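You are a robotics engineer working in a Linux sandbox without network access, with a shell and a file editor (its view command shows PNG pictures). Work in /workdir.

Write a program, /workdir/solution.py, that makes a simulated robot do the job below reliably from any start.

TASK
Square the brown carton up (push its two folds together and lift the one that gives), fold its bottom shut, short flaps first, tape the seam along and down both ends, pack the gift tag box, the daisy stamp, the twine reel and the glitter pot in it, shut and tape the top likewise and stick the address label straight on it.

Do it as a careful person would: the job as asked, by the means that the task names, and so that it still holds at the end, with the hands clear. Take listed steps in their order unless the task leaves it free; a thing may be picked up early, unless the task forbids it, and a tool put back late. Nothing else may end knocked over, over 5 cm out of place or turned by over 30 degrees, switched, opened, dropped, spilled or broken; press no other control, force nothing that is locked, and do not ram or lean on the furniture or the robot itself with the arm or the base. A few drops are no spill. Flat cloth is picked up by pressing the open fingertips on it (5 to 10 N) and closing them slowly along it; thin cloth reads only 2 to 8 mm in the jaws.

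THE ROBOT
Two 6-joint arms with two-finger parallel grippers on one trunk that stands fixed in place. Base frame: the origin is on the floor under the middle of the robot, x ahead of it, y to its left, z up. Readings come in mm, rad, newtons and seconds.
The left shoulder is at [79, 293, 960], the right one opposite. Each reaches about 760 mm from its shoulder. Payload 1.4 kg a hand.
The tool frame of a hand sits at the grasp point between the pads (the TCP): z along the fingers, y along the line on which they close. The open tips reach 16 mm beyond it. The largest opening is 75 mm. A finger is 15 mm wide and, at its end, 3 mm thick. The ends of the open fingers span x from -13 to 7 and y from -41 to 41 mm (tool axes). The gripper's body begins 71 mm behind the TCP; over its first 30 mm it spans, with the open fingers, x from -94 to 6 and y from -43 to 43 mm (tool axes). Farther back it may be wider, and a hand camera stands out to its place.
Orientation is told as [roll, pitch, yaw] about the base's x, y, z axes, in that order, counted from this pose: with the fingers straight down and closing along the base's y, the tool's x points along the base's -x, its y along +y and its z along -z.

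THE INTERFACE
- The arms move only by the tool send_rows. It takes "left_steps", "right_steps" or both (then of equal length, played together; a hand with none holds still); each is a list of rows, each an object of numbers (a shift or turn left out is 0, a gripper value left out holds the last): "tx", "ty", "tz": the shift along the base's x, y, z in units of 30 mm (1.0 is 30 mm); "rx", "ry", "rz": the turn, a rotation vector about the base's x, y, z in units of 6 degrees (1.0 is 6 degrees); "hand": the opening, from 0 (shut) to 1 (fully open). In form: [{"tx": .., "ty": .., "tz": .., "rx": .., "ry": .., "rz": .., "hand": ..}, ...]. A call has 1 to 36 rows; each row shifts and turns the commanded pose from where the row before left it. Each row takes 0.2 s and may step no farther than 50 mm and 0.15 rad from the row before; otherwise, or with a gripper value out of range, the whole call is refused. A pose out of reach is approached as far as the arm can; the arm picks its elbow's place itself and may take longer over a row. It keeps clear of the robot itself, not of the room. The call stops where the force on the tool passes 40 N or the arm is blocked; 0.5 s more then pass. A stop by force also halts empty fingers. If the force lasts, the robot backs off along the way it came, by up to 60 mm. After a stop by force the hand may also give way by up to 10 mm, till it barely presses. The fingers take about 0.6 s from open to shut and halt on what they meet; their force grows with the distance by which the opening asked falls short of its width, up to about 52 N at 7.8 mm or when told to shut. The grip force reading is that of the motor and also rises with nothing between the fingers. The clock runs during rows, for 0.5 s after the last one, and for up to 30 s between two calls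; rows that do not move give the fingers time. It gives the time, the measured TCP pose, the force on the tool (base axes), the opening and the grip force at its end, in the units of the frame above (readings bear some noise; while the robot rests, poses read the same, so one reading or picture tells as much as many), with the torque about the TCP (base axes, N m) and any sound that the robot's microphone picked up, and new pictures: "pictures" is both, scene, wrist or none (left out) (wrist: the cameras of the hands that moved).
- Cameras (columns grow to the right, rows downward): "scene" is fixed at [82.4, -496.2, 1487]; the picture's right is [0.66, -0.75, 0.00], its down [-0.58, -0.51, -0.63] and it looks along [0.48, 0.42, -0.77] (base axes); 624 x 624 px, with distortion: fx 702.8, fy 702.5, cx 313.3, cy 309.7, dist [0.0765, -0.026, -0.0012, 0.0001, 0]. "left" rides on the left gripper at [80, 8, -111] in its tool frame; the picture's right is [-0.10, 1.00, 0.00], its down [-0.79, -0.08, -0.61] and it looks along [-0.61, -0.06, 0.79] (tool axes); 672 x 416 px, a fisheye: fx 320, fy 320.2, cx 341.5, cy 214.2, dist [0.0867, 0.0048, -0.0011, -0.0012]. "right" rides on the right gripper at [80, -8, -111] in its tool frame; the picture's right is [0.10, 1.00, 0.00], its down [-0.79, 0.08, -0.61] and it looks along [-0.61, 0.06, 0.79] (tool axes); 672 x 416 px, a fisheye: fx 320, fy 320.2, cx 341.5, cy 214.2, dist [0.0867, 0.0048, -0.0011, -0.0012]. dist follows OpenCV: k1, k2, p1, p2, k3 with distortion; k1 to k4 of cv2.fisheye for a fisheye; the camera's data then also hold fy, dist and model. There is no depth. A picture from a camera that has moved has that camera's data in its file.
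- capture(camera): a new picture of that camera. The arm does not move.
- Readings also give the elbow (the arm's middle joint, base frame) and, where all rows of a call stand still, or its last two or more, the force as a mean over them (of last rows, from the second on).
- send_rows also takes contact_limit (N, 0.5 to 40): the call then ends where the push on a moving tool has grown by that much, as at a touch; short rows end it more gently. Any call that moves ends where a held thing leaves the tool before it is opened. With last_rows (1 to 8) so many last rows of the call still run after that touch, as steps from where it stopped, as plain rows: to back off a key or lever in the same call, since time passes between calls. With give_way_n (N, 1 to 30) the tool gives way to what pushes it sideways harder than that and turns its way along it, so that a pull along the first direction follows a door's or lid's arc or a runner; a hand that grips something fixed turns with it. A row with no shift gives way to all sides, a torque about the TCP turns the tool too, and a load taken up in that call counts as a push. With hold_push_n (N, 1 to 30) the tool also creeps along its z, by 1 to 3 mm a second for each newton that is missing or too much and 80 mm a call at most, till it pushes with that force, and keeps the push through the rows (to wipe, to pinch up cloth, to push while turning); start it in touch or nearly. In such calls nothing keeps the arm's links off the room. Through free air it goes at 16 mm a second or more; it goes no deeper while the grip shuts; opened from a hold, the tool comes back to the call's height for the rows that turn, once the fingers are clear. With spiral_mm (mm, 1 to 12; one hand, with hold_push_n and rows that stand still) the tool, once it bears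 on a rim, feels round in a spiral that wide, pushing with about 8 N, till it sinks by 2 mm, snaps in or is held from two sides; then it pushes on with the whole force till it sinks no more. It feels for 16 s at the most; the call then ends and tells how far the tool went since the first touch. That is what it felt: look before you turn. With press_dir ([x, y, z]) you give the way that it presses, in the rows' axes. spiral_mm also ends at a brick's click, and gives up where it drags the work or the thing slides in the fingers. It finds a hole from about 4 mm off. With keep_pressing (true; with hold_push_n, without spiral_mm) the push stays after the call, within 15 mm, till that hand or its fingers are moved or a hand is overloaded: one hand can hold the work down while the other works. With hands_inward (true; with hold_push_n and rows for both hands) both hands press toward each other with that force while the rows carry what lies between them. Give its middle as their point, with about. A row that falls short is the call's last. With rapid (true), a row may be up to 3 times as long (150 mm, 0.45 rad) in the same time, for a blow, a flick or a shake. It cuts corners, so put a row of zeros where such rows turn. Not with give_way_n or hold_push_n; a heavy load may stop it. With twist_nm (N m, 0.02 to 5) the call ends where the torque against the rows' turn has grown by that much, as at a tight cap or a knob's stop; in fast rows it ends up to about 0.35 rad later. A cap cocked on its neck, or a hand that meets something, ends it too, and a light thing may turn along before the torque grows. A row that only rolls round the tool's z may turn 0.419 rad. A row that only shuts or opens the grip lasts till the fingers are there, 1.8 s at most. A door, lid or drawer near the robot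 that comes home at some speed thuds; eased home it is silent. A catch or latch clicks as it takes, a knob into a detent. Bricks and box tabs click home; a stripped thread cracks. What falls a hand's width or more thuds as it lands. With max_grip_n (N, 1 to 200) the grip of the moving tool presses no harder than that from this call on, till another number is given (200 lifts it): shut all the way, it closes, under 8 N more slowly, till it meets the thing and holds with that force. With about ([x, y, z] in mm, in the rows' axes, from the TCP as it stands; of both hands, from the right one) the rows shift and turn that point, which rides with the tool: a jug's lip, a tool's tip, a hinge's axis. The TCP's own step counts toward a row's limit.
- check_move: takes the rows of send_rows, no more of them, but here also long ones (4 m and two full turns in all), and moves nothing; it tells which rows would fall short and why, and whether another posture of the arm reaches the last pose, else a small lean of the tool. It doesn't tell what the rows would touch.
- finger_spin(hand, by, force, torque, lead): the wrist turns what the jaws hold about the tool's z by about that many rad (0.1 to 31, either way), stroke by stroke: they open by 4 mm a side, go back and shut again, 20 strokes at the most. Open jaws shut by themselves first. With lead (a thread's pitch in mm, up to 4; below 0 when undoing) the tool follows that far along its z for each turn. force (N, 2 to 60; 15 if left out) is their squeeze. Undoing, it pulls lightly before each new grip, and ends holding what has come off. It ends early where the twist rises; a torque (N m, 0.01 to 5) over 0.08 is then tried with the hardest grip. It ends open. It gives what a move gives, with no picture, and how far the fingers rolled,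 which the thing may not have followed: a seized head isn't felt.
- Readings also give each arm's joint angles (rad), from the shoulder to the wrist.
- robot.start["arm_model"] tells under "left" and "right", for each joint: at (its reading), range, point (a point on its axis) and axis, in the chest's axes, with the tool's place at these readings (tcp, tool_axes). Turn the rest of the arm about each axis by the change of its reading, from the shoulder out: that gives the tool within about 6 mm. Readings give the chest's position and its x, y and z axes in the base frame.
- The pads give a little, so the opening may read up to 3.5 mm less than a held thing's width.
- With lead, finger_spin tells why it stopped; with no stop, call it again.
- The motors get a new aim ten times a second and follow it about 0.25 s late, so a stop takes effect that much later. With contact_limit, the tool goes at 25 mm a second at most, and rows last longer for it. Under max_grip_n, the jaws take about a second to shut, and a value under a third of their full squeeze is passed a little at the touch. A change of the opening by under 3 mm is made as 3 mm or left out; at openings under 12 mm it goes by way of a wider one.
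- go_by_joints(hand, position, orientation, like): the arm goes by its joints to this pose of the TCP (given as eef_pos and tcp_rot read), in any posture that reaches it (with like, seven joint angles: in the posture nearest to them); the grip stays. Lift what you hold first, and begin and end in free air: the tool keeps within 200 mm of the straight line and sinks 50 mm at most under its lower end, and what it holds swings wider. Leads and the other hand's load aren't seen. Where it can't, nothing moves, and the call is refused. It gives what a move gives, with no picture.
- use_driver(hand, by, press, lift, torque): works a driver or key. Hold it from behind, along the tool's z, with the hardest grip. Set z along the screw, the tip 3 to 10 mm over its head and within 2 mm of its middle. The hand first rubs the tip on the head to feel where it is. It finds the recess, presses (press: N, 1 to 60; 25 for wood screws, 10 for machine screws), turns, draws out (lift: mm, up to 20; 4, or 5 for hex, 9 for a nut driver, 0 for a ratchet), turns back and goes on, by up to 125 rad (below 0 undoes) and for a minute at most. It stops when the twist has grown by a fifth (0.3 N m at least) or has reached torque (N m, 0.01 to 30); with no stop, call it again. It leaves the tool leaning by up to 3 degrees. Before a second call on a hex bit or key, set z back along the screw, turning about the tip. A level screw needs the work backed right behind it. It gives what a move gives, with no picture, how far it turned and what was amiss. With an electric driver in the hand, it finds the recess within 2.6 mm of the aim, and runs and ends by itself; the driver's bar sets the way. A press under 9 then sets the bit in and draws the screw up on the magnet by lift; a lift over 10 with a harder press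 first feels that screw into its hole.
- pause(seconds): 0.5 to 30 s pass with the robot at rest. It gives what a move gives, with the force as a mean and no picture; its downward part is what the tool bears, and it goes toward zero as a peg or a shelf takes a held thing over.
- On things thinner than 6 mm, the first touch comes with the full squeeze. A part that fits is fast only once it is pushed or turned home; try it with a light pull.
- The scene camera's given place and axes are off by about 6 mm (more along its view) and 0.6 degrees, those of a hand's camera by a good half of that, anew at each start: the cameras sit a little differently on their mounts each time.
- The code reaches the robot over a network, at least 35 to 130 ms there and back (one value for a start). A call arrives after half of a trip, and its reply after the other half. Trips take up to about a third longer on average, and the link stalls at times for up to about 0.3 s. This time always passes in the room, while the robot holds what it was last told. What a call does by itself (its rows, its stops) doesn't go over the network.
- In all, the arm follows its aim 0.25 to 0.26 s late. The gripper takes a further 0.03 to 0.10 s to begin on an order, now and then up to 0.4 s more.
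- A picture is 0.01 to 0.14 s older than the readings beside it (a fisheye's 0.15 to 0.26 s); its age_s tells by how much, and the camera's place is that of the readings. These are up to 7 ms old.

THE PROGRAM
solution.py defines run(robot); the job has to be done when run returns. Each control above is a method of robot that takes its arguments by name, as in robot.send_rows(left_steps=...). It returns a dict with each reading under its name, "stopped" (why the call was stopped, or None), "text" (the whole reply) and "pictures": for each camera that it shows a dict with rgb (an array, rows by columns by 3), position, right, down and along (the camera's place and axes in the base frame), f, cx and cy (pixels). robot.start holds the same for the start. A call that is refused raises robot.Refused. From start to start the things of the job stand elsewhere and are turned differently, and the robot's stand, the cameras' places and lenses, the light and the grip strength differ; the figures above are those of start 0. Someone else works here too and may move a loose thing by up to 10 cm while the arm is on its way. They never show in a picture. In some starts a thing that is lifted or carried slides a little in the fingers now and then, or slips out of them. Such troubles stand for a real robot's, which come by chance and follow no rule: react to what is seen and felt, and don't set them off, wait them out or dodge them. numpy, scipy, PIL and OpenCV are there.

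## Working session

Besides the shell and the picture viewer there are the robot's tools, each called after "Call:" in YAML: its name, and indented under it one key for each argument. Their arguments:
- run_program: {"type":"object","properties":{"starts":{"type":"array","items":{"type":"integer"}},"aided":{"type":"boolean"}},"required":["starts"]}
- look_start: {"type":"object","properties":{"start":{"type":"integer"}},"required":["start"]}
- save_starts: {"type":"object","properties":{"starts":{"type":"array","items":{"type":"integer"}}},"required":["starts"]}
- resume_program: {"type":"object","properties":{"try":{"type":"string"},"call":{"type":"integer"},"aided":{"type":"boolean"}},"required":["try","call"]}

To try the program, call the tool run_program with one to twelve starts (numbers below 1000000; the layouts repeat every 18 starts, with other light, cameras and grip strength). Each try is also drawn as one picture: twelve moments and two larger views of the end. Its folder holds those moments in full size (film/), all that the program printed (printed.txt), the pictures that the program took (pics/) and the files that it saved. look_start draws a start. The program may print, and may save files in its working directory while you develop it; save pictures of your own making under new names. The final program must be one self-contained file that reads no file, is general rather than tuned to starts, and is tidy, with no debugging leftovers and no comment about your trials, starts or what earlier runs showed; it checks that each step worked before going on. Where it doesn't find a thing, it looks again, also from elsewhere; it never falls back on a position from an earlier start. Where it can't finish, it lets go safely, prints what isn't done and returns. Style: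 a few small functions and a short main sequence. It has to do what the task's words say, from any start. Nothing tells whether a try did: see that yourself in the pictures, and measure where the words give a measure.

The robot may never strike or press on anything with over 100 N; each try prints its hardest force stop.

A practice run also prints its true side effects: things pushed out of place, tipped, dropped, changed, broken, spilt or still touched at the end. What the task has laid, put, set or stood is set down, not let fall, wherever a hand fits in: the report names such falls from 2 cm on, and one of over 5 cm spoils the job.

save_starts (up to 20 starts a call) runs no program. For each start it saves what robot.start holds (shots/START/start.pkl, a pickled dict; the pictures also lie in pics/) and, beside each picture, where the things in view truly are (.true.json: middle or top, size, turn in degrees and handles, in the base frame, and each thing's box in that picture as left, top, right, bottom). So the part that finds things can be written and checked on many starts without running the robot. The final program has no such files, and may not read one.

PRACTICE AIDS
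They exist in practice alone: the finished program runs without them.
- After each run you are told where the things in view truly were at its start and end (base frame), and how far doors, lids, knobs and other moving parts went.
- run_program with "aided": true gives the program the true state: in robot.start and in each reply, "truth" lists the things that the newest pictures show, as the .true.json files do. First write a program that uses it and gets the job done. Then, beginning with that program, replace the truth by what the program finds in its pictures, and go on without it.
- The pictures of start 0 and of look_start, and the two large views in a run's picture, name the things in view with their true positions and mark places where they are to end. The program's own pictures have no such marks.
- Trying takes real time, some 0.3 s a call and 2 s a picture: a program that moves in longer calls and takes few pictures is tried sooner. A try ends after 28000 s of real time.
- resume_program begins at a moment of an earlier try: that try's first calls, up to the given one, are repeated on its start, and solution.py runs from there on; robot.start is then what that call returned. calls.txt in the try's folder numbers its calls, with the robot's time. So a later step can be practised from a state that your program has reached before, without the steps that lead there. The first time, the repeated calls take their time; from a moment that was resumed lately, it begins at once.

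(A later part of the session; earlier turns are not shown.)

```bash
cd /workdir; cat src/f_b_see.py src/g_gun.py; cat dev/harness.py
```

```text
# ---------------------------------------------------------------- seeing the carton

def hidden(eye, points, blocks):
    """Whether the line from the eye to each point passes through a block."""
    found = np.zeros(len(points), bool)
    for T, half in blocks:
        start = apply(T, eye)
        ends = (np.stack([-half, half])[:, None] - start) / (apply(T, points) - start + 1e-9)
        found |= ends.min(0).max(1) < np.minimum(ends.max(0).min(1), 1)
    return found


def outline(view, blocks):
    """Points on the visible rims of blocks: each one's block, its place in that block, the way out of it, and whether only the room lies beyond."""
    eye, marks = view.T[:3, 3], []
    for k, (T, half) in enumerate(blocks):
        for axis, signs in itertools.product(np.nonzero(half > 10)[0], ((1, 1), (1, -1), (-1, 1), (-1, -1))):
            corner = np.insert(signs, axis, 0)
            if (corner * apply(T, eye) > half).sum() == 1:
                for local in corner * half + np.arange(4 - half[axis], half[axis] - 3, 7)[:, None] * np.eye(3)[axis]:
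                    out = unit(np.cross(T[axis, :3], apply(inv(T), local) - eye))
                    marks.append((k, local, out * np.sign(out @ (corner @ T[:3, :3]))))
    owners, places, outs = map(np.array, zip(*marks))
    points = on_blocks(blocks, owners, places)
    seen = ~hidden(eye, points + 0.3 * outs + 3 * unit(eye - points), blocks)
    return owners[seen], places[seen], outs[seen], ~hidden(eye, 2 * (points + 2.5 * outs) - eye, blocks)[seen]


def on_blocks(blocks, owners, places):
    frames = inv(np.array([T for T, _ in blocks], float))[owners]
    return np.einsum("nij,nj->ni", frames[:, :3, :3], places) + frames[:, :3, 3]


def varied(carton, x):
    """The carton shifted by x[0:2], turned by x[2], sheared by x[3] and with its upper flaps bent by x[4:8]."""
    middle = carton.T[:3, 3]
    slant = (turn(Z, carton.shear + x[3]) - turn(Z, carton.shear)) @ X * (HALF[0] - BOARD / 2)
    other = carton.moved(pose(middle + (*x[:2], 0), turn(Z, x[2])) @ pose(-middle) @ carton.T @ pose(slant), carton.shear + x[3])
    for (kind, side), more in zip(PANELS, x[4:]):
        other.folds[kind, side, 1] += more
    return other


def search_carton(view, carton, reach, turns, shear):
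    """The carton with this shear, at that place nearby where its outline lies on edges and parts brown from the rest best."""
    kind = cv2.blur((2 * tan(view) - 1) * view.clear, (3, 3))
    tones = tones_of(view)
    edges = cv2.blur(np.minimum(np.linalg.norm(cv2.morphologyEx(tones, cv2.MORPH_GRADIENT, np.ones((3, 3))), axis=2) / 0.3, 1), (5, 5)) * view.clear
    shifts = vec(*itertools.product(*[np.arange(-reach, reach + 1, max(reach / 22, 6))] * 2, [0]))
    options = []
    for turned in turns:
        blocks = varied(carton, (0, 0, turned, shear - carton.shear)).blocks()
        owners, places, outs, outer = outline(view, blocks)
        points, outs = on_blocks(blocks, owners, places)[outer][::2] + shifts[:, None], outs[outer][::2]
        scores = (view.sample(kind, points - 5 * outs) - view.sample(kind, points + 5 * outs) + view.sample(edges, points)).mean(1)
        scores -= np.linalg.norm(shifts, axis=1) / 1000 + abs(turned) / 300
        options.append((scores.max(), (*shifts[scores.argmax(), :2], turned, shear - carton.shear)))
    return varied(carton, max(options)[1])


def find_edges(view, tones, carton, reach):
    """For the points of the outline that no arm hides: their blocks, places, ways out, the strongest edge near each, its weight, and which are outer ones."""
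    blocks = carton.blocks()
    owners, places, outs, outer = outline(view, blocks)
    points, across = on_blocks(blocks, owners, places), np.arange(-reach - 1.5, reach + 1.6, 0.5)
    along = unit(np.cross(outs, points - view.T[:3, 3]))[:, None, None] * vec(-3, -1, 1, 3)[:, None]
    patch = points[:, None, None] + outs[:, None, None] * across[:, None, None] + along
    colours = view.sample(tones, patch).mean(2)
    steps = np.linalg.norm(colours[:, 6:] - colours[:, :-6], axis=2)
    top = (steps * (1 - 0.5 * (across[3:-3] / reach) ** 2)).argmax(1)
    weights = np.clip(steps[np.arange(len(top)), top] / 0.3, 0, 1) * (top > 0) * (top < steps.shape[1] - 1)
    seen = view.sample(view.clear, patch).min((1, 2)) > 0.5
    return [part[seen] for part in (owners, places, outs, points + across[3:-3][top, None] * outs, weights, outer)]


def tones_of(view):
    """Brightness and two colour differences, in which an edge counts the same in light and in shade."""
    r, g, b = np.log(cv2.split(cv2.GaussianBlur(view.rgb.astype(np.float32), (0, 0), 0.7) + 12))
    return np.dstack([0.2 * (r + g + b), r - g, (r + g) / 2 - b])


def fit_carton(view, carton):
    """Fits the carton to the edges in a picture. Returns it, and how much of its outline was found and how much was missed."""
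    x, tones = np.zeros(8), tones_of(view)
    spread = vec(20, 20, 10, 4 if carton.stands() else 0.01 + 0.5 * (carton.shear > -80), *[6 if carton.folds[kind, side, 1] < 70 else 0.01 for kind, side in PANELS])
    for reach in (9, 7, 5, 3, 3):
        owners, places, outs, found, weights, outer = find_edges(view, tones, varied(carton, x), reach)

        def misses(x):
            return np.r_[weights * (0.6 + 0.4 * outer) * ((on_blocks(varied(carton, x).blocks(), owners, places) - found) * outs).sum(1), 2 * x / spread]

        fit = least_squares(misses, x, lambda x: np.column_stack([misses(x + 0.2 * e) for e in np.eye(8)]) / 0.2 - misses(x)[:, None] / 0.2,
                            loss="soft_l1", f_scale=0.7, x_scale=spread, max_nfev=6)
        x = fit.x
    good = (np.abs(fit.fun[:-8]) < 1.5 * weights) & (weights > 0.25)
    return varied(carton, x), good[outer].sum(), (~good)[outer].sum()


def flap_angle(view, carton, kind, side):
    """The angle of an upper flap at which the carton's edges show best, or the expected one if that is near it."""
    tones, options = tones_of(view), []
    for angle in range(-12, 136 if kind == "short" else int(carton.folds[kind, side, 1]) + 3, 3):
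        trial = carton.moved()
        trial.folds[kind, side, 1] = angle
        options.append(((find_edges(view, tones, trial, 2.5)[4] - 0.3).sum() - abs(angle - carton.folds[kind, side, 1]) / 15, angle))
    return max(options)[1] if abs(max(options)[1] - carton.folds[kind, side, 1]) > 12 else carton.folds[kind, side, 1]


def tape_shown(view, carton):
    """How much of the shut seams shows tape, less how much of them shows none: 1 for a whole seam."""
    seams = vec(*itertools.product((-10, 10), range(-95, 96, 10), (1, -1)))
    points = apply(carton.T, seams * (1, 1, TOP + 2))
    shown = vec(*[carton.folds["long", 1, end] == 90 for end in seams[:, 2]]) * ~hidden(view.T[:3, 3], points, carton.blocks())
    return 2 * np.mean(shown * view.sample((2 * np.float32(coloured(view, (15, 45), (0.62, 1))) - 1) * view.clear, points[None]))


def sight_carton(view, carton, shears=None, others=(), widths=2):
    """The carton as a picture shows it, sought first where it was and then ever farther, also as one of the others. None, if it does not show well."""
    fits, guesses = [], [(carton, shear) for shear in shears or [carton.shear]]
    guesses += [(other, shear) for other in others for shear in (UNSQUARED if other.shear < -20 else [other.shear])]
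    for reach, turns, doubt in ((18, (-6, 0, 6), 0), (114, range(-36, 37, 6), 25), (220, range(-72, 73, 9), 35))[:widths]:
        fits += [(*fit_carton(view, search_carton(view, guess, reach, turns, shear)), doubt, guess) for guess, shear in guesses if doubt or guess is carton]
        fitted, found, missed, _, guess = max(fits, key=lambda fit: fit[1] - fit[2] - fit[3] - 2 * abs(fit[0].shear - fit[4].shear)
                                              + (75 * tape_shown(view, fit[0]) if others else 0))
        note("  fit", reach, [(round(f[0].shear), *f[1:3]) for f in fits])
        if found > 50 + 4 * missed:
            break
    return guess.moved(fitted.T, fitted.shear) if found > 45 + 1.4 * missed else None


def locate(rig, shears=()):
    """Measures where the carton is, and how the flaps stand that have been worked on. If an arm is in the way, the free hands go aside first."""
    if rig.robot is None:
        return
    for aside in (False, True):
        rig.rest(*[arm for arm in rig.arms if aside and arm.taken_at is None])
        view = rig.look()
        seen = sight_carton(view, rig.carton, shears or [rig.carton.shear + more for more in (0, -15, 15)[:1 + 2 * aside]], rig.or_else, 2 + aside)
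        if seen and (aside or view.sample(view.clear, apply(seen.T, HALF * vec(*itertools.product((-1, 0, 1), repeat=3)))[None]).mean() > 0.6 + 0.2 * bool(rig.unsure)):
            break
    rig.expect(seen, "the carton is not to be seen as it should stand")
    for kind, side in rig.unsure:
        seen.folds[kind, side, 1] = flap_angle(view, seen, kind, side)
    rig.or_else, rig.unsure = [], []
    located(rig, view, seen)
    vars(rig.carton).update(vars(seen))


def glance(rig):
    """Measures the carton without moving an arm, if enough of it shows."""
    view = rig.robot and rig.look()
    seen = view and sight_carton(view, rig.carton)
    if seen:
        located(rig, view, seen)
        vars(rig.carton).update(vars(seen))


def approach(rig, plans, within_mm=2):
    """Takes hands to the first poses of their plans, and makes sure that the carton has not been moved meanwhile."""
    first, *others = plans
    rig.rest(*[arm for arm in others if room_left(first, first.joints(plans[first][0])[0], arm_blocks(arm)) < 25])
    for arm, plan in plans.items():
        rig.travel(arm, plan[0], within=within_mm)
    seen = rig.robot and sight_carton(rig.look(), rig.carton)
    note("approach", seen and gap(seen.T, rig.carton.T))
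    rig.expect(not seen or within(seen.T, rig.carton.T, 12, 6), "the carton was moved")


# ---------------------------------------------------------------- the tape gun

ROLLER, ROLL = vec(142, -48, 0), vec(37, 12, 0)
GUN = vec(*[[x, -16, 0, 19] for x in range(-140, -20, 25)], *[[37 + 28 * np.cos(a), 12 + 28 * np.sin(a), 0, 32] for a in np.arange(7) * 0.9],
          [100, 0, 0, 27], [120, -30, 14, 14], [120, -30, -14, 14], [142, -48, 14, 13], [142, -48, -14, 13])


def gun_grip(at, lean, slant=0):
    """The hand's pose on the handle, in the gun's frame: leaning toward the roll, with the camera behind."""
    return pose((at, -16, -6 + lean / 5.5), turn(Z, slant) @ facing(turn(Y, -lean) @ -Z, -X))


WORK_GRIP = gun_grip(-42, 0) @ pose(R=turn(Z, 180))


def gun_on_seam(y, z, degrees):
    """The gun's pose in the carton's frame, with its roller at y, z and its nose pointing at an angle from the seam."""
    nose = turn(X, degrees) @ Y
    R = np.column_stack([nose, np.cross(nose, X), -X])
    return pose(vec(0, y, z) - R @ ROLLER, R)


def hold_gun(arm, grip):
    """Tells the arm that it holds the gun by this grip."""
    arm.load, arm.grip, arm.taken_at = "gun", grip, arm.goal
    arm.held = np.column_stack([apply(inv(grip), GUN[:, :3]), GUN[:, 3]])
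    arm.weight, arm.weight_at, arm.point = 4.0, apply(inv(grip), (25, 0, 0)), apply(inv(grip), ROLLER)


def gun_room(rig, guns):
    """How far the gun in these poses stays from other things, and its weight from the table's edge."""
    bodies = (guns[..., None, :, :] @ pose(GUN[:, :3]))[..., :3, 3]
    gaps = distances(bodies, rig.fixtures(*rig.carton.blocks(), but=("table", "gun"))) - GUN[:, 3]
    return np.minimum(gaps.min(-1), (inv(rig.mat) @ guns[..., None, :, :] @ pose(vec(0, 50)[:, None] * X))[..., 0, 3].min(-1) - TABLE_EDGE - 18)


def down_to_work_grip(rig, places):
    grips = above(rig.right, places @ WORK_GRIP, 0, 12)
    return np.stack([above(rig.right, grips, 60), grips], -3)


def gun_berths(rig):
    """Places for the lying gun from which the hand can take it for work, and what each costs."""
    grid = itertools.product(range(-245, 101, 15), range(-420, -59, 20), range(-132, 133, 12))
    places = rig.mat @ flat_pose(*vec(*grid).T, 29) @ pose(-WORK_GRIP[:3, 3] * (1, 1, 0))
    places = places[rig.right.margin(places @ WORK_GRIP) > -0.5]
    places = places[gun_room(rig, places) > 12]
    ways = down_to_work_grip(rig, places)
    marks = rate(rig.right, ways, rig.fixtures(*rig.carton.blocks(), but=["gun"]), 0.8)
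    inward = (inv(rig.mat) @ places[:, None] @ pose(GUN[:, :3]))[..., 1, 3].max(1) + MAT[1] + 30
    costs = np.array([gap(rig.places["gun"], place) @ (0.04, 0.04) for place in places]) + np.maximum(inward, 0) / 10 - np.minimum(marks, 4)
    costs += 60 * np.linalg.norm(ways[:, 1, :2, 2], axis=1)
    order = np.argsort(costs + 999 * (marks < 1.5))[:min(80, (marks >= 1.5).sum())]
    if not len(order):
        raise Trouble("there is no place from which the tape gun can be taken")
    return places[order], costs[order] - costs[order[0]]


def take_gun(rig, way_to):
    """Takes the gun by its handle, on a way that depends on its place. Returns that way.
    A handle that is met aslant is held lightly at first, so that the gun can swing into line."""
    arm = rig.right
    way = reach_for(rig, arm, "gun", way_to, 0.8)
    grip = inv(rig.places["gun"]) @ way[1]
    askew = np.cross(grip[:3, 1], Y * np.sign(grip[1, 1]))
    slant = np.degrees(np.arcsin(abs(askew[2])))
    rig.move({arm: way[1]}, speed=15, within=1.5)
    rig.grip({arm: 0}, rows=7, max_grip_n=6 if slant > 5 else 200)
    note("gun width", arm.width, slant)
    rig.expect(19 < arm.width < 26 + slant, "the fingers missed the tape gun's handle")
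    rig.homes.setdefault("gun", rig.places.pop("gun"))
    hold_gun(arm, pose(grip[:3, 3], Rotation.from_rotvec(np.arcsin(askew)).as_matrix() @ grip[:3, :3]))
    return way


def swing_gun(rig, places, costs):
    """Takes the lying gun with the camera behind it, and slides it to the best of these places, or else to one on the way there.
    Held by the very end of its handle, it can neither be raised nor turned far."""
    arm, shares = rig.right, vec(0, 0, 0, 0.33, 0.67, 1, 1, 1)
    options = vec(*itertools.product((-70, -95, -120), (0, 15, 30, 45), [0]), *itertools.product((-138, -147), (45, 55, 60), (0, -12, -24, -36)))
    by_end = options[:, 0] < -125
    grips = np.array([gun_grip(at, lean, slant * (shares == 0)) @ pose(-(10 + lean) * vec(1, 0, 0, 0, 0, 0, 0, 0.7)[:, None] * Z) for at, lean, slant in options])
    lifts = pose(np.where(by_end[:, None], vec(45, -3, -3, -3, -3, -3, -3, 40), vec(45, 0, 8, 8, 8, 8, 0, 40))[..., None] * Z)
    places = np.concatenate([places, rig.mat @ flat_pose(*vec(*itertools.product((-130, -190), (-250, -310), (-30, -10))).T, 29)])
    costs = np.r_[costs, np.full(8, 40)]

    def way_to(start):
        guns = np.array([slide(start, place, shares) for place in places])
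        tight = 5 * np.maximum(8 - gun_room(rig, guns[:, 3:6]).min(1), 0)
        moves = vec(*[gap(start, place) for place in places])
        totals = (costs + tight + 100 * (costs == 40) * (moves[:, 0] < 60))[:, None] + 80 * (moves[:, 1:] > 45) * by_end - options @ (0.1, 0, 0.2)
        return rig.choose(arm, (lifts @ guns[:, None] @ grips).reshape(-1, 8, 4, 4), rig.carton.blocks(), 0.8, totals.ravel(), ["gun"])

    way = take_gun(rig, way_to)
    arm.weight *= arm.grip[0, 3] > -125
    rig.go({arm: way[2:4]}, speed=10)
    rig.go({arm: way[4:-1]}, speed=10, max_grip_n=200)
    rig.move({arm: way[-2]}, speed=6, within=8)
    set_free(rig, arm, 0.8, way[-1])
    rig.rest(arm)
    seek(rig, "gun")


def plan_work_grip(rig, place):
    return best(rig.right, down_to_work_grip(rig, place[None]), rig.fixtures(*rig.carton.blocks(), but=["gun"]), 0.8)


def lift_gun(rig):
    take_gun(rig, lambda place: rig.adopt(rig.right, *plan_work_grip(rig, place)))
    rig.move({rig.right: above(rig.right, rig.right.goal, 30)}, speed=10)


def hold_seam(rig):
    """Closes both long flaps with the left hand's fingers, drawing them together toward the seam."""
    arm, carton = rig.left, rig.carton
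    lean, y = vec(*itertools.product(range(10, 61, 5), (50, 75))).T
    axes = carton.T[:3, :3] @ turn(X, -lean) @ facing(-Z, Y)
    paths = touch(apply(carton.T, y[:, None, None] * Y + (TOP + vec(72, 35, 15, 0))[:, None] * Z), Z, axes[:, None])[0]
    shut = carton.moved()
    shut.folds.update({(kind, side, 1): 90 for kind, side in PANELS})
    plan = rig.choose(arm, paths, shut.blocks() + arm_blocks(rig.right), 1, weakness(arm, paths[:, -1], 14) + y / 25)
    rig.travel(arm, plan[0], within=2)
    for T, press, opening in zip([*plan[1:], plan[-1]], (2, 5, 7, 11), (1, 0.7, 0.4, 0.3)):
        arm.opening = opening
        rig.work({arm: [(T, -press * Z)]}, most=3)
    carton.folds, rig.unsure = shut.folds, [("long", 1), ("long", -1)]


def steady(rig, stops, press):
    """Presses the left hand's fingertips on the taped top, clear of the gun's further way."""
    guns = rig.carton.T @ np.array([gun_on_seam(*stop[:3]) for stop in stops[::2]])
    things = [part for T in guns for part in blocks_of("gun", T) + arm_blocks(rig.right, T @ rig.right.grip, 0.3)]
    press_top(rig, rig.left, vec(*[(x, y, x / 9) for x in (0, 20, 40, 60) for y in (-60, -30, 0, 30, 60)]), press, things)


def roll(rig, stops, backing=0.0, press=0.0, speed=6, most=3):
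    """Takes the roller through stops (y, z, the nose's angle, push along y, push along z). The left hand may back the carton and press on it."""
    (left, right), carton = rig.arms, rig.carton
    pushes = vec(*[(0, *stop[3:]) for stop in stops]) @ carton.T[:3, :3].T
    paths = {right: list(zip(rig.choose(right, carton.T @ np.array([[gun_on_seam(*stop[:3]) for stop in stops]]) @ right.grip, [], 0.3), pushes))}
    if backing:
        paths[left] = [(left.goal, -backing * push * (1, 1, 0) - press * Z) for push in pushes]
    rig.work(paths, speed, within=4, most=most, helper=left)
    gunlog(rig)


def tape(rig):
    """Runs the gun up the right end, along the seam and down the left end, and cuts the tape there."""
    (left, right), carton = rig.arms, rig.carton
    end, top, low = HALF[1] + 12, TOP + 11, TOP - 48
    rig.travel(right, carton.T @ gun_on_seam(-end - 45, low, 268) @ right.grip, speed=25)
    hold_seam(rig)
    rig.sounds = ""
    for push in (6.5, 9):
        if not rig.heard("rip"):
            rig.move({right: carton.T @ gun_on_seam(-end - 10, low, 268) @ right.grip}, speed=10, within=2)
            roll(rig, [(-end, low, 268, 0, 0), (-end, low, 268, push, 0), (-end, TOP - 16, 264, push, 0), (-end, TOP - 14, 264, 0, 0)], 0.6, 14)
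            snap(rig, "wall")
            glance(rig)
    rig.expect(rig.heard("rip"), "the tape did not take hold")
    roll(rig, [(-end - 2, TOP + 5, 260, 0, 0), (-end + 8, top + 3, 258, 0, 0), (-99, top + 1, 256, 1, -1), (-91, top, 255, 1, -4), (-89, top, 255, 0.5, -11)], most=5)
    snap(rig, "corner")
    lift_off(rig, left)
    roll(rig, [(y, top, 243 - y / 8, 0.5, -11) for y in (-55, -10, 35, 80)], speed=10)
    snap(rig, "along")
    rig.expect(not rig.heard("snap"), "the tape has parted")
    glance(rig)
    stops = [(80, top, 233, 0, -11), (96, top, 230, 0.5, -9), (104, top, 229, 0.5, -2), (end + 3, top - 3, 228, 0.5, 0), (end + 4, TOP - 14, 226, 0, -0.5),
             (end, TOP - 16, 225, -6, 0), (end, low, 224, -6, -0.5), (end, low, 240, -5, 0), (end, low, 255, -3, 0), (end + 30, low + 10, 255, 0, 0)]
    steady(rig, stops, 25)
    roll(rig, stops[1:5])
    roll(rig, stops[5:7], 0.5, 25)
    snap(rig, "down")
    for _ in range(3):
        if not rig.heard("snap"):
            roll(rig, stops[7:9], 0.5, 25)
    roll(rig, stops[9:], 0.5, 25)
    snap(rig, "cut")
    rig.expect(rig.heard("snap"), "the tape was not cut")
    rig.unsure = []
    lift_off(rig, left)


# ---- development harness
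import pickle, json, os, time, traceback, sys, types, base64
np.set_printoptions(precision=1, suppress=True, linewidth=200)
MOD = sys.modules['job'] = types.ModuleType('job')
for _n, _c in list(globals().items()):
    if isinstance(_c, type) and _c.__module__ == __name__:
        _c.__module__ = 'job'; setattr(MOD, _n, _c)
class Counted:
    def __init__(self, robot, n=0):
        self._r, self.n, self.start, self.Refused, self.last, self.t = robot, n, robot.start, robot.Refused, robot.start, 0
    def __getattr__(self, name):
        f = getattr(self._r, name)
        def g(**kw):
            self.n += 1
            r = f(**kw)
            self.last = r; self.t = r.get('t', self.t)
            with open('trace.txt', 'a') as o:
                o.write(f"{self.n} t={self.t} {name} {[(k, len(v) if 'steps' in k else v) for k, v in kw.items()]} {where()} stopped={r.get('stopped')} " + ' '.join(f"{s[0].upper()} {r.get(s+'_eef_pos')} F{r.get(s+'_wrist_force')} w{r.get(s+'_gripper_width')}" for s in ('left', 'right') if s+'_steps' in kw) + ' ' + ' | '.join(l for l in r['text'].split('\n') if not any(l.startswith(w) for w in ('t:', 'left_', 'right_', 'chest', 'left joints allow', 'right joints allow', 'taken'))) + '\n')
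            if 'truth' in r:
                with open('truth.pkl', 'ab') as o: pickle.dump((self.n, self.t, r['truth']), o)
            return r
        return g
def where():
    f, names = sys._getframe(2), []
    while f and f.f_code.co_name not in ('persist', 'run'):
        if f.f_code.co_name not in ('play', 'follow', 'go', 'g', 'note', '<lambda>', '<dictcomp>', '<listcomp>', 'adopt', 'choose', 'either'): names.append(f.f_code.co_name)
        f = f.f_back
    return '/'.join(names[::-1])
ROBOT, DEPTH, T0 = [None], [0], time.time()
def note(*a):
    if DEPTH[0] and a[0] != 'rehearsed': return
    if a and isinstance(a[0], str) and a[0] in ('plan', 'STOPPED'): a = (*a, where())
    with open('log.txt', 'a') as o:
        print(f'[{ROBOT[0].n}]', *a, file=o)
_rehearsed = rehearsed
def rehearsed(*a, **k):
    DEPTH[0] += 1
    try: return _rehearsed(*a, **k)
    finally: DEPTH[0] -= 1
def real(f):
    def g(rig, *a, **k):
        if rig.robot is not None:
            try: return f(rig, *a, **k)
            except Exception: note('HOOK FAILED', traceback.format_exc())
    return g
_take = Rig.take
def take(rig, reply):
    _take(rig, reply)
    try:
        for a in rig.arms:
            t = a.load and {t['name']: t for t in reply.get('truth', [])}.get(TRUE.get(a.load, a.load))
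            if t:
                with open('held.pkl', 'ab') as o: pickle.dump((rig.robot.n, a.load, a.now(), a.grip, a.width, t), o)
    except Exception: pass
Rig.take = take
def checkpoint(rig, name):
    r, rig.robot = rig.robot, None
    reply, rig.reply = rig.reply, None
    pickle.dump((r.n, rig), open(f'ck_{name}.pkl', 'wb'))
    rig.robot, rig.reply = r, reply
    note('CHECKPOINT', name, 't', r.t, 'real %.0f cpu %.0f' % (time.time() - T0, time.process_time()))
def begin(robot):
    if not CK:
        ROBOT[0] = Counted(robot)
        return Rig(ROBOT[0])
    n, rig = pickle.loads(base64.b64decode(CK))
    rig.robot = ROBOT[0] = Counted(robot, n)
    fresh = Rig(ROBOT[0])
    for k, v in vars(fresh).items(): vars(rig).setdefault(k, v)
    for a in rig.arms:
        for k, v in vars(fresh.left).items(): vars(a).setdefault(k, v)
    rig.take(rig.robot.pause(seconds=0.5))
    return rig
def things(rig):
    return {t['name'].replace('brown carton ', ''): t for t in rig.robot.last.get('truth', [])}
def angles_of(T):
    return ' '.join(f"{''.join(w[0] for w in n.split()[:2])}{t['now']:.0f}" for n, t in sorted(T.items(), key=lambda i: i[0].split()[1:]) if 'now' in t and abs(t['now']) > 2 and n not in ('right wall', 'back wall'))
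def keep(rig, view, name, **more):
    d = dict(vars(view)); d['rgb'] = cv2.imencode('.png', view.rgb[..., ::-1])[1]; d['clear'] = cv2.imencode('.png', np.uint8(view.clear * 255))[1]
    pickle.dump(dict(view=d, truth=things(rig), carton=rig.carton, places=rig.places, arms={a.side: (a.now(), a.q, a.width) for a in rig.arms}, **more), open(f'v_{rig.robot.n:04d}_{name}.pkl', 'wb'))
@real
def snap(rig, name, arm=None):
    if SNAPS or name == 'trouble':
        keep(rig, rig.look(arm), name)
    brief(rig, name)
@real
def brief(rig, *more):
    T = things(rig); c = T.get('brown carton')
    note('   ', *([vec(*c['centre']), c['yaw'], c['tilt']] if c else []), angles_of(T), *more)
@real
def gunlog(rig):
    R = rig.right; G = inv(rig.carton.T) @ R.now() @ inv(R.grip)
    brief(rig, 'roller', apply(G, ROLLER), 'th %.0f' % (np.degrees(np.arctan2(G[2, 0], G[1, 0])) % 360), 'F', R.force, rig.sounds[-60:].replace('heard:', ''))
TRUE = {'gun': 'blue tape gun', 'feeder': 'address label', 'label': 'address label', 'tray': 'picking tray'}
@real
def noted(rig, name, view, place, score):
    t = things(rig).get(TRUE.get(name, name))
    keep(rig, view, 'find_' + name.split()[-1], thing=name, place=place, score=score)
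    note('find', name, 'hand' if view.fisheye else 'scene', 'score %.2f' % score, 'moved', gap(rig.places[name], place), *(['err', place[:2, 3] - t['centre'][:2], '%.1f' % wrap(heading(place) - t['yaw'], 90)] if t else []))
@real
def located(rig, view, seen):
    T = things(rig); c = T.get('brown carton')
    keep(rig, view, 'carton', seen=seen)
    errs = []
    if c:
        errs = ['err', min([seen.wall('long', s)[:3, 3] - c['centre'] for s in (1, -1)], key=np.linalg.norm), '%.1f' % wrap(np.degrees(np.arctan2(seen.T[1, 1], seen.T[0, 1])) - c['yaw'], 180), 'tilt', c['tilt']]
    note('located', seen.T[:3, 3], 'shear %.1f' % seen.shear, 'moved', gap(rig.carton.T, seen.T), *errs, 'flaps', vec(*[seen.folds[k, s, 1] for k, s in PANELS]), angles_of(T))
@real
def troubled(rig, trouble):
    note('TROUBLE', trouble, '/'.join(f.name for f in traceback.extract_tb(trouble.__traceback__)))
    snap(rig, 'trouble')
    rig.troubles = vars(rig).get('troubles', 0) + 1
    if rig.troubles > MOST_TROUBLES: raise SystemExit
def drive(robot):
    rig = begin(robot)
    try:
        for k, (words, step) in enumerate(STEPS):
            if vars(rig).get('stage', 0) <= k <= STOP:
                rig.stage = k
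                checkpoint(rig, str(k)); note('=====', words)
                if not persist(rig, step):
                    note('GAVE UP', words); print('GAVE UP', k, words); return
                rig.stage = k + 1
        checkpoint(rig, str(rig.stage)); note('ALL DONE'); print('done up to', rig.stage)
    except SystemExit: print('exit at', rig.stage)
    except Exception:
        note('CRASH', traceback.format_exc()); print('CRASH', rig.stage, traceback.format_exc()[-300:])
run, STOP, SNAPS, MOST_TROUBLES = drive, 99, True, 4
```

```bash
cd /workdir; grep "TROUBLE\|STOPPED" runs/104_*/log.txt | cut -c1-220
```

```text
runs/104_start103/log.txt:[298] STOPPED stopped in row 4 (right hand): the held thing left the tool; the commanded pose is now the measured one fold_longs/ready_gun/swing_gun
runs/104_start103/log.txt:[298] TROUBLE a hand was stopped: stopped in row 4 (right hand): the held thing left the tool; the commanded pose is now the measured one persist/fold_longs/ready_gun/swing_gun/go/expect
runs/104_start103/log.txt:[327] TROUBLE the right hand cannot get at its work persist/fold_longs/ready_gun/swing_gun/take_gun/reach_for/way_to/choose/adopt
runs/104_start103/log.txt:[335] TROUBLE there is no place where the hands can do the work persist/fold_longs/rehearsed/rehearsed
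runs/104_start103/log.txt:[343] TROUBLE there is no place where the hands can do the work persist/fold_longs/rehearsed/rehearsed
runs/104_start103/log.txt:[351] TROUBLE there is no place where the hands can do the work persist/fold_longs/rehearsed/rehearsed
runs/104_start104/log.txt:[58] TROUBLE the right arm could not be measured against the mat persist/calibrate/expect
runs/104_start104/log.txt:[244] TROUBLE the right hand cannot get at its work persist/fold_shorts/fold_both_shorts/fold_down/sweep/adopt
runs/104_start104/log.txt:[408] TROUBLE the left hand cannot get at its work persist/fold_longs/fold_both_longs/press_long/sweep/adopt
runs/104_start104/log.txt:[417] TROUBLE the left hand cannot get at its work persist/fold_longs/fold_both_longs/press_long/sweep/adopt
runs/104_start104/log.txt:[426] TROUBLE the left hand cannot get at its work persist/fold_longs/fold_both_longs/press_long/sweep/adopt
runs/104_start55/log.txt:[434] TROUBLE the carton did not turn over persist/turn_over/expect
runs/104_start55/log.txt:[524] TROUBLE the left hand cannot get at its work persist/pack_goods/pack/pass_on/pick/reach_for/<lambda>/adopt
runs/104_start55/log.txt:[532] TROUBLE there is no place where the hands can do the work persist/pack_goods/rehearsed/rehearsed
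runs/104_start55/log.txt:[540] TROUBLE there is no place where the hands can do the work persist/pack_goods/rehearsed/rehearsed
runs/104_start55/log.txt:[548] TROUBLE there is no place where the hands can do the work persist/pack_goods/rehearsed/rehearsed
runs/104_start60/log.txt:[423] TROUBLE the fingers missed the flap persist/pack_goods/shift/hold/pinch/expect
runs/104_start60/log.txt:[439] TROUBLE the fingers missed the flap persist/pack_goods/shift/hold/pinch/expect
runs/104_start60/log.txt:[453] TROUBLE the fingers missed the flap persist/pack_goods/shift/hold/pinch/expect
runs/104_start60/log.txt:[470] TROUBLE the fingers missed the flap persist/pack_goods/shift/hold/pinch/expect
runs/104_start60/log.txt:[484] TROUBLE the fingers missed the flap persist/pack_goods/shift/hold/pinch/expect
runs/104_start61/log.txt:[96] STOPPED stopped in row 7 (left hand): the force on the tool passed its limit at 40 N (the readings are from after the stop); the commanded pose is now the measured one erect/open_up/advance
runs/104_start61/log.txt:[96] TROUBLE a hand was stopped: stopped in row 7 (left hand): the force on the tool passed its limit at 40 N (the readings are from after the stop); the commanded pose is now the measured one pe
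runs/104_start61/log.txt:[550] TROUBLE the left hand cannot get at its work persist/pack_goods/pack/pass_on/adopt
runs/104_start61/log.txt:[856] TROUBLE a long flap sprang back persist/fold_longs/expect
runs/104_start63/log.txt:[454] TROUBLE the fingers missed the flap persist/turn_over/stand_up/pinch/expect
runs/104_start63/log.txt:[468] TROUBLE the fingers missed the flap persist/turn_over/stand_up/pinch/expect
runs/104_start63/log.txt:[481] TROUBLE the fingers missed the flap persist/turn_over/stand_up/pinch/expect
runs/104_start63/log.txt:[494] TROUBLE the fingers missed the flap persist/turn_over/stand_up/pinch/expect
runs/104_start63/log.txt:[508] TROUBLE the fingers missed the flap persist/turn_over/stand_up/pinch/expect
runs/104_start66/log.txt:[455] TROUBLE the carton did not turn over persist/turn_over/expect
runs/104_start70/log.txt:[338] STOPPED stopped in row 1 (right hand): the arm was blocked; the commanded pose is now the measured one tape_end/run_tape/tape/roll/work
runs/104_start74/log.txt:[276] TROUBLE a long flap did not stay bent persist/fold_longs/fold_both_longs/expect
runs/104_start74/log.txt:[298] TROUBLE a long flap did not stay bent persist/fold_longs/fold_both_longs/expect
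runs/104_start74/log.txt:[314] TROUBLE the fingers missed the flap persist/fold_longs/fold_both_longs/bend/pinch/expect
runs/104_start74/log.txt:[350] TROUBLE a long flap did not stay bent persist/fold_longs/fold_both_longs/expect
runs/104_start74/log.txt:[378] TROUBLE the fingers missed the flap persist/fold_longs/fold_both_longs/bend/pinch/expect
runs/104_start76/log.txt:[434] TROUBLE the carton did not turn over persist/turn_over/expect
runs/104_start76/log.txt:[636] TROUBLE the right hand cannot get at its work persist/pack_goods/pack/pick/reach_for/<lambda>/adopt
runs/104_start95/log.txt:[215] TROUBLE the left hand cannot get at its work persist/fold_shorts/fold_both_shorts/bend/either/adopt
runs/104_start95/log.txt:[411] TROUBLE the left hand cannot get at its work persist/fold_longs/fold_both_longs/press_long/sweep/adopt
runs/104_start95/log.txt:[487] TROUBLE the left hand cannot get at its work persist/fold_longs/fold_both_longs/press_long/sweep/adopt
runs/104_start95/log.txt:[561] TROUBLE the left hand cannot get at its work persist/fold_longs/fold_both_longs/press_long/sweep/adopt
runs/104_start95/log.txt:[607] STOPPED stopped in row 5 (right hand): the held thing left the tool; the commanded pose is now the measured one fold_longs/ready_gun/swing_gun
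runs/104_start95/log.txt:[607] TROUBLE a hand was stopped: stopped in row 5 (right hand): the held thing left the tool; the commanded pose is now the measured one persist/fold_longs/ready_gun/swing_gun/go/expect
```

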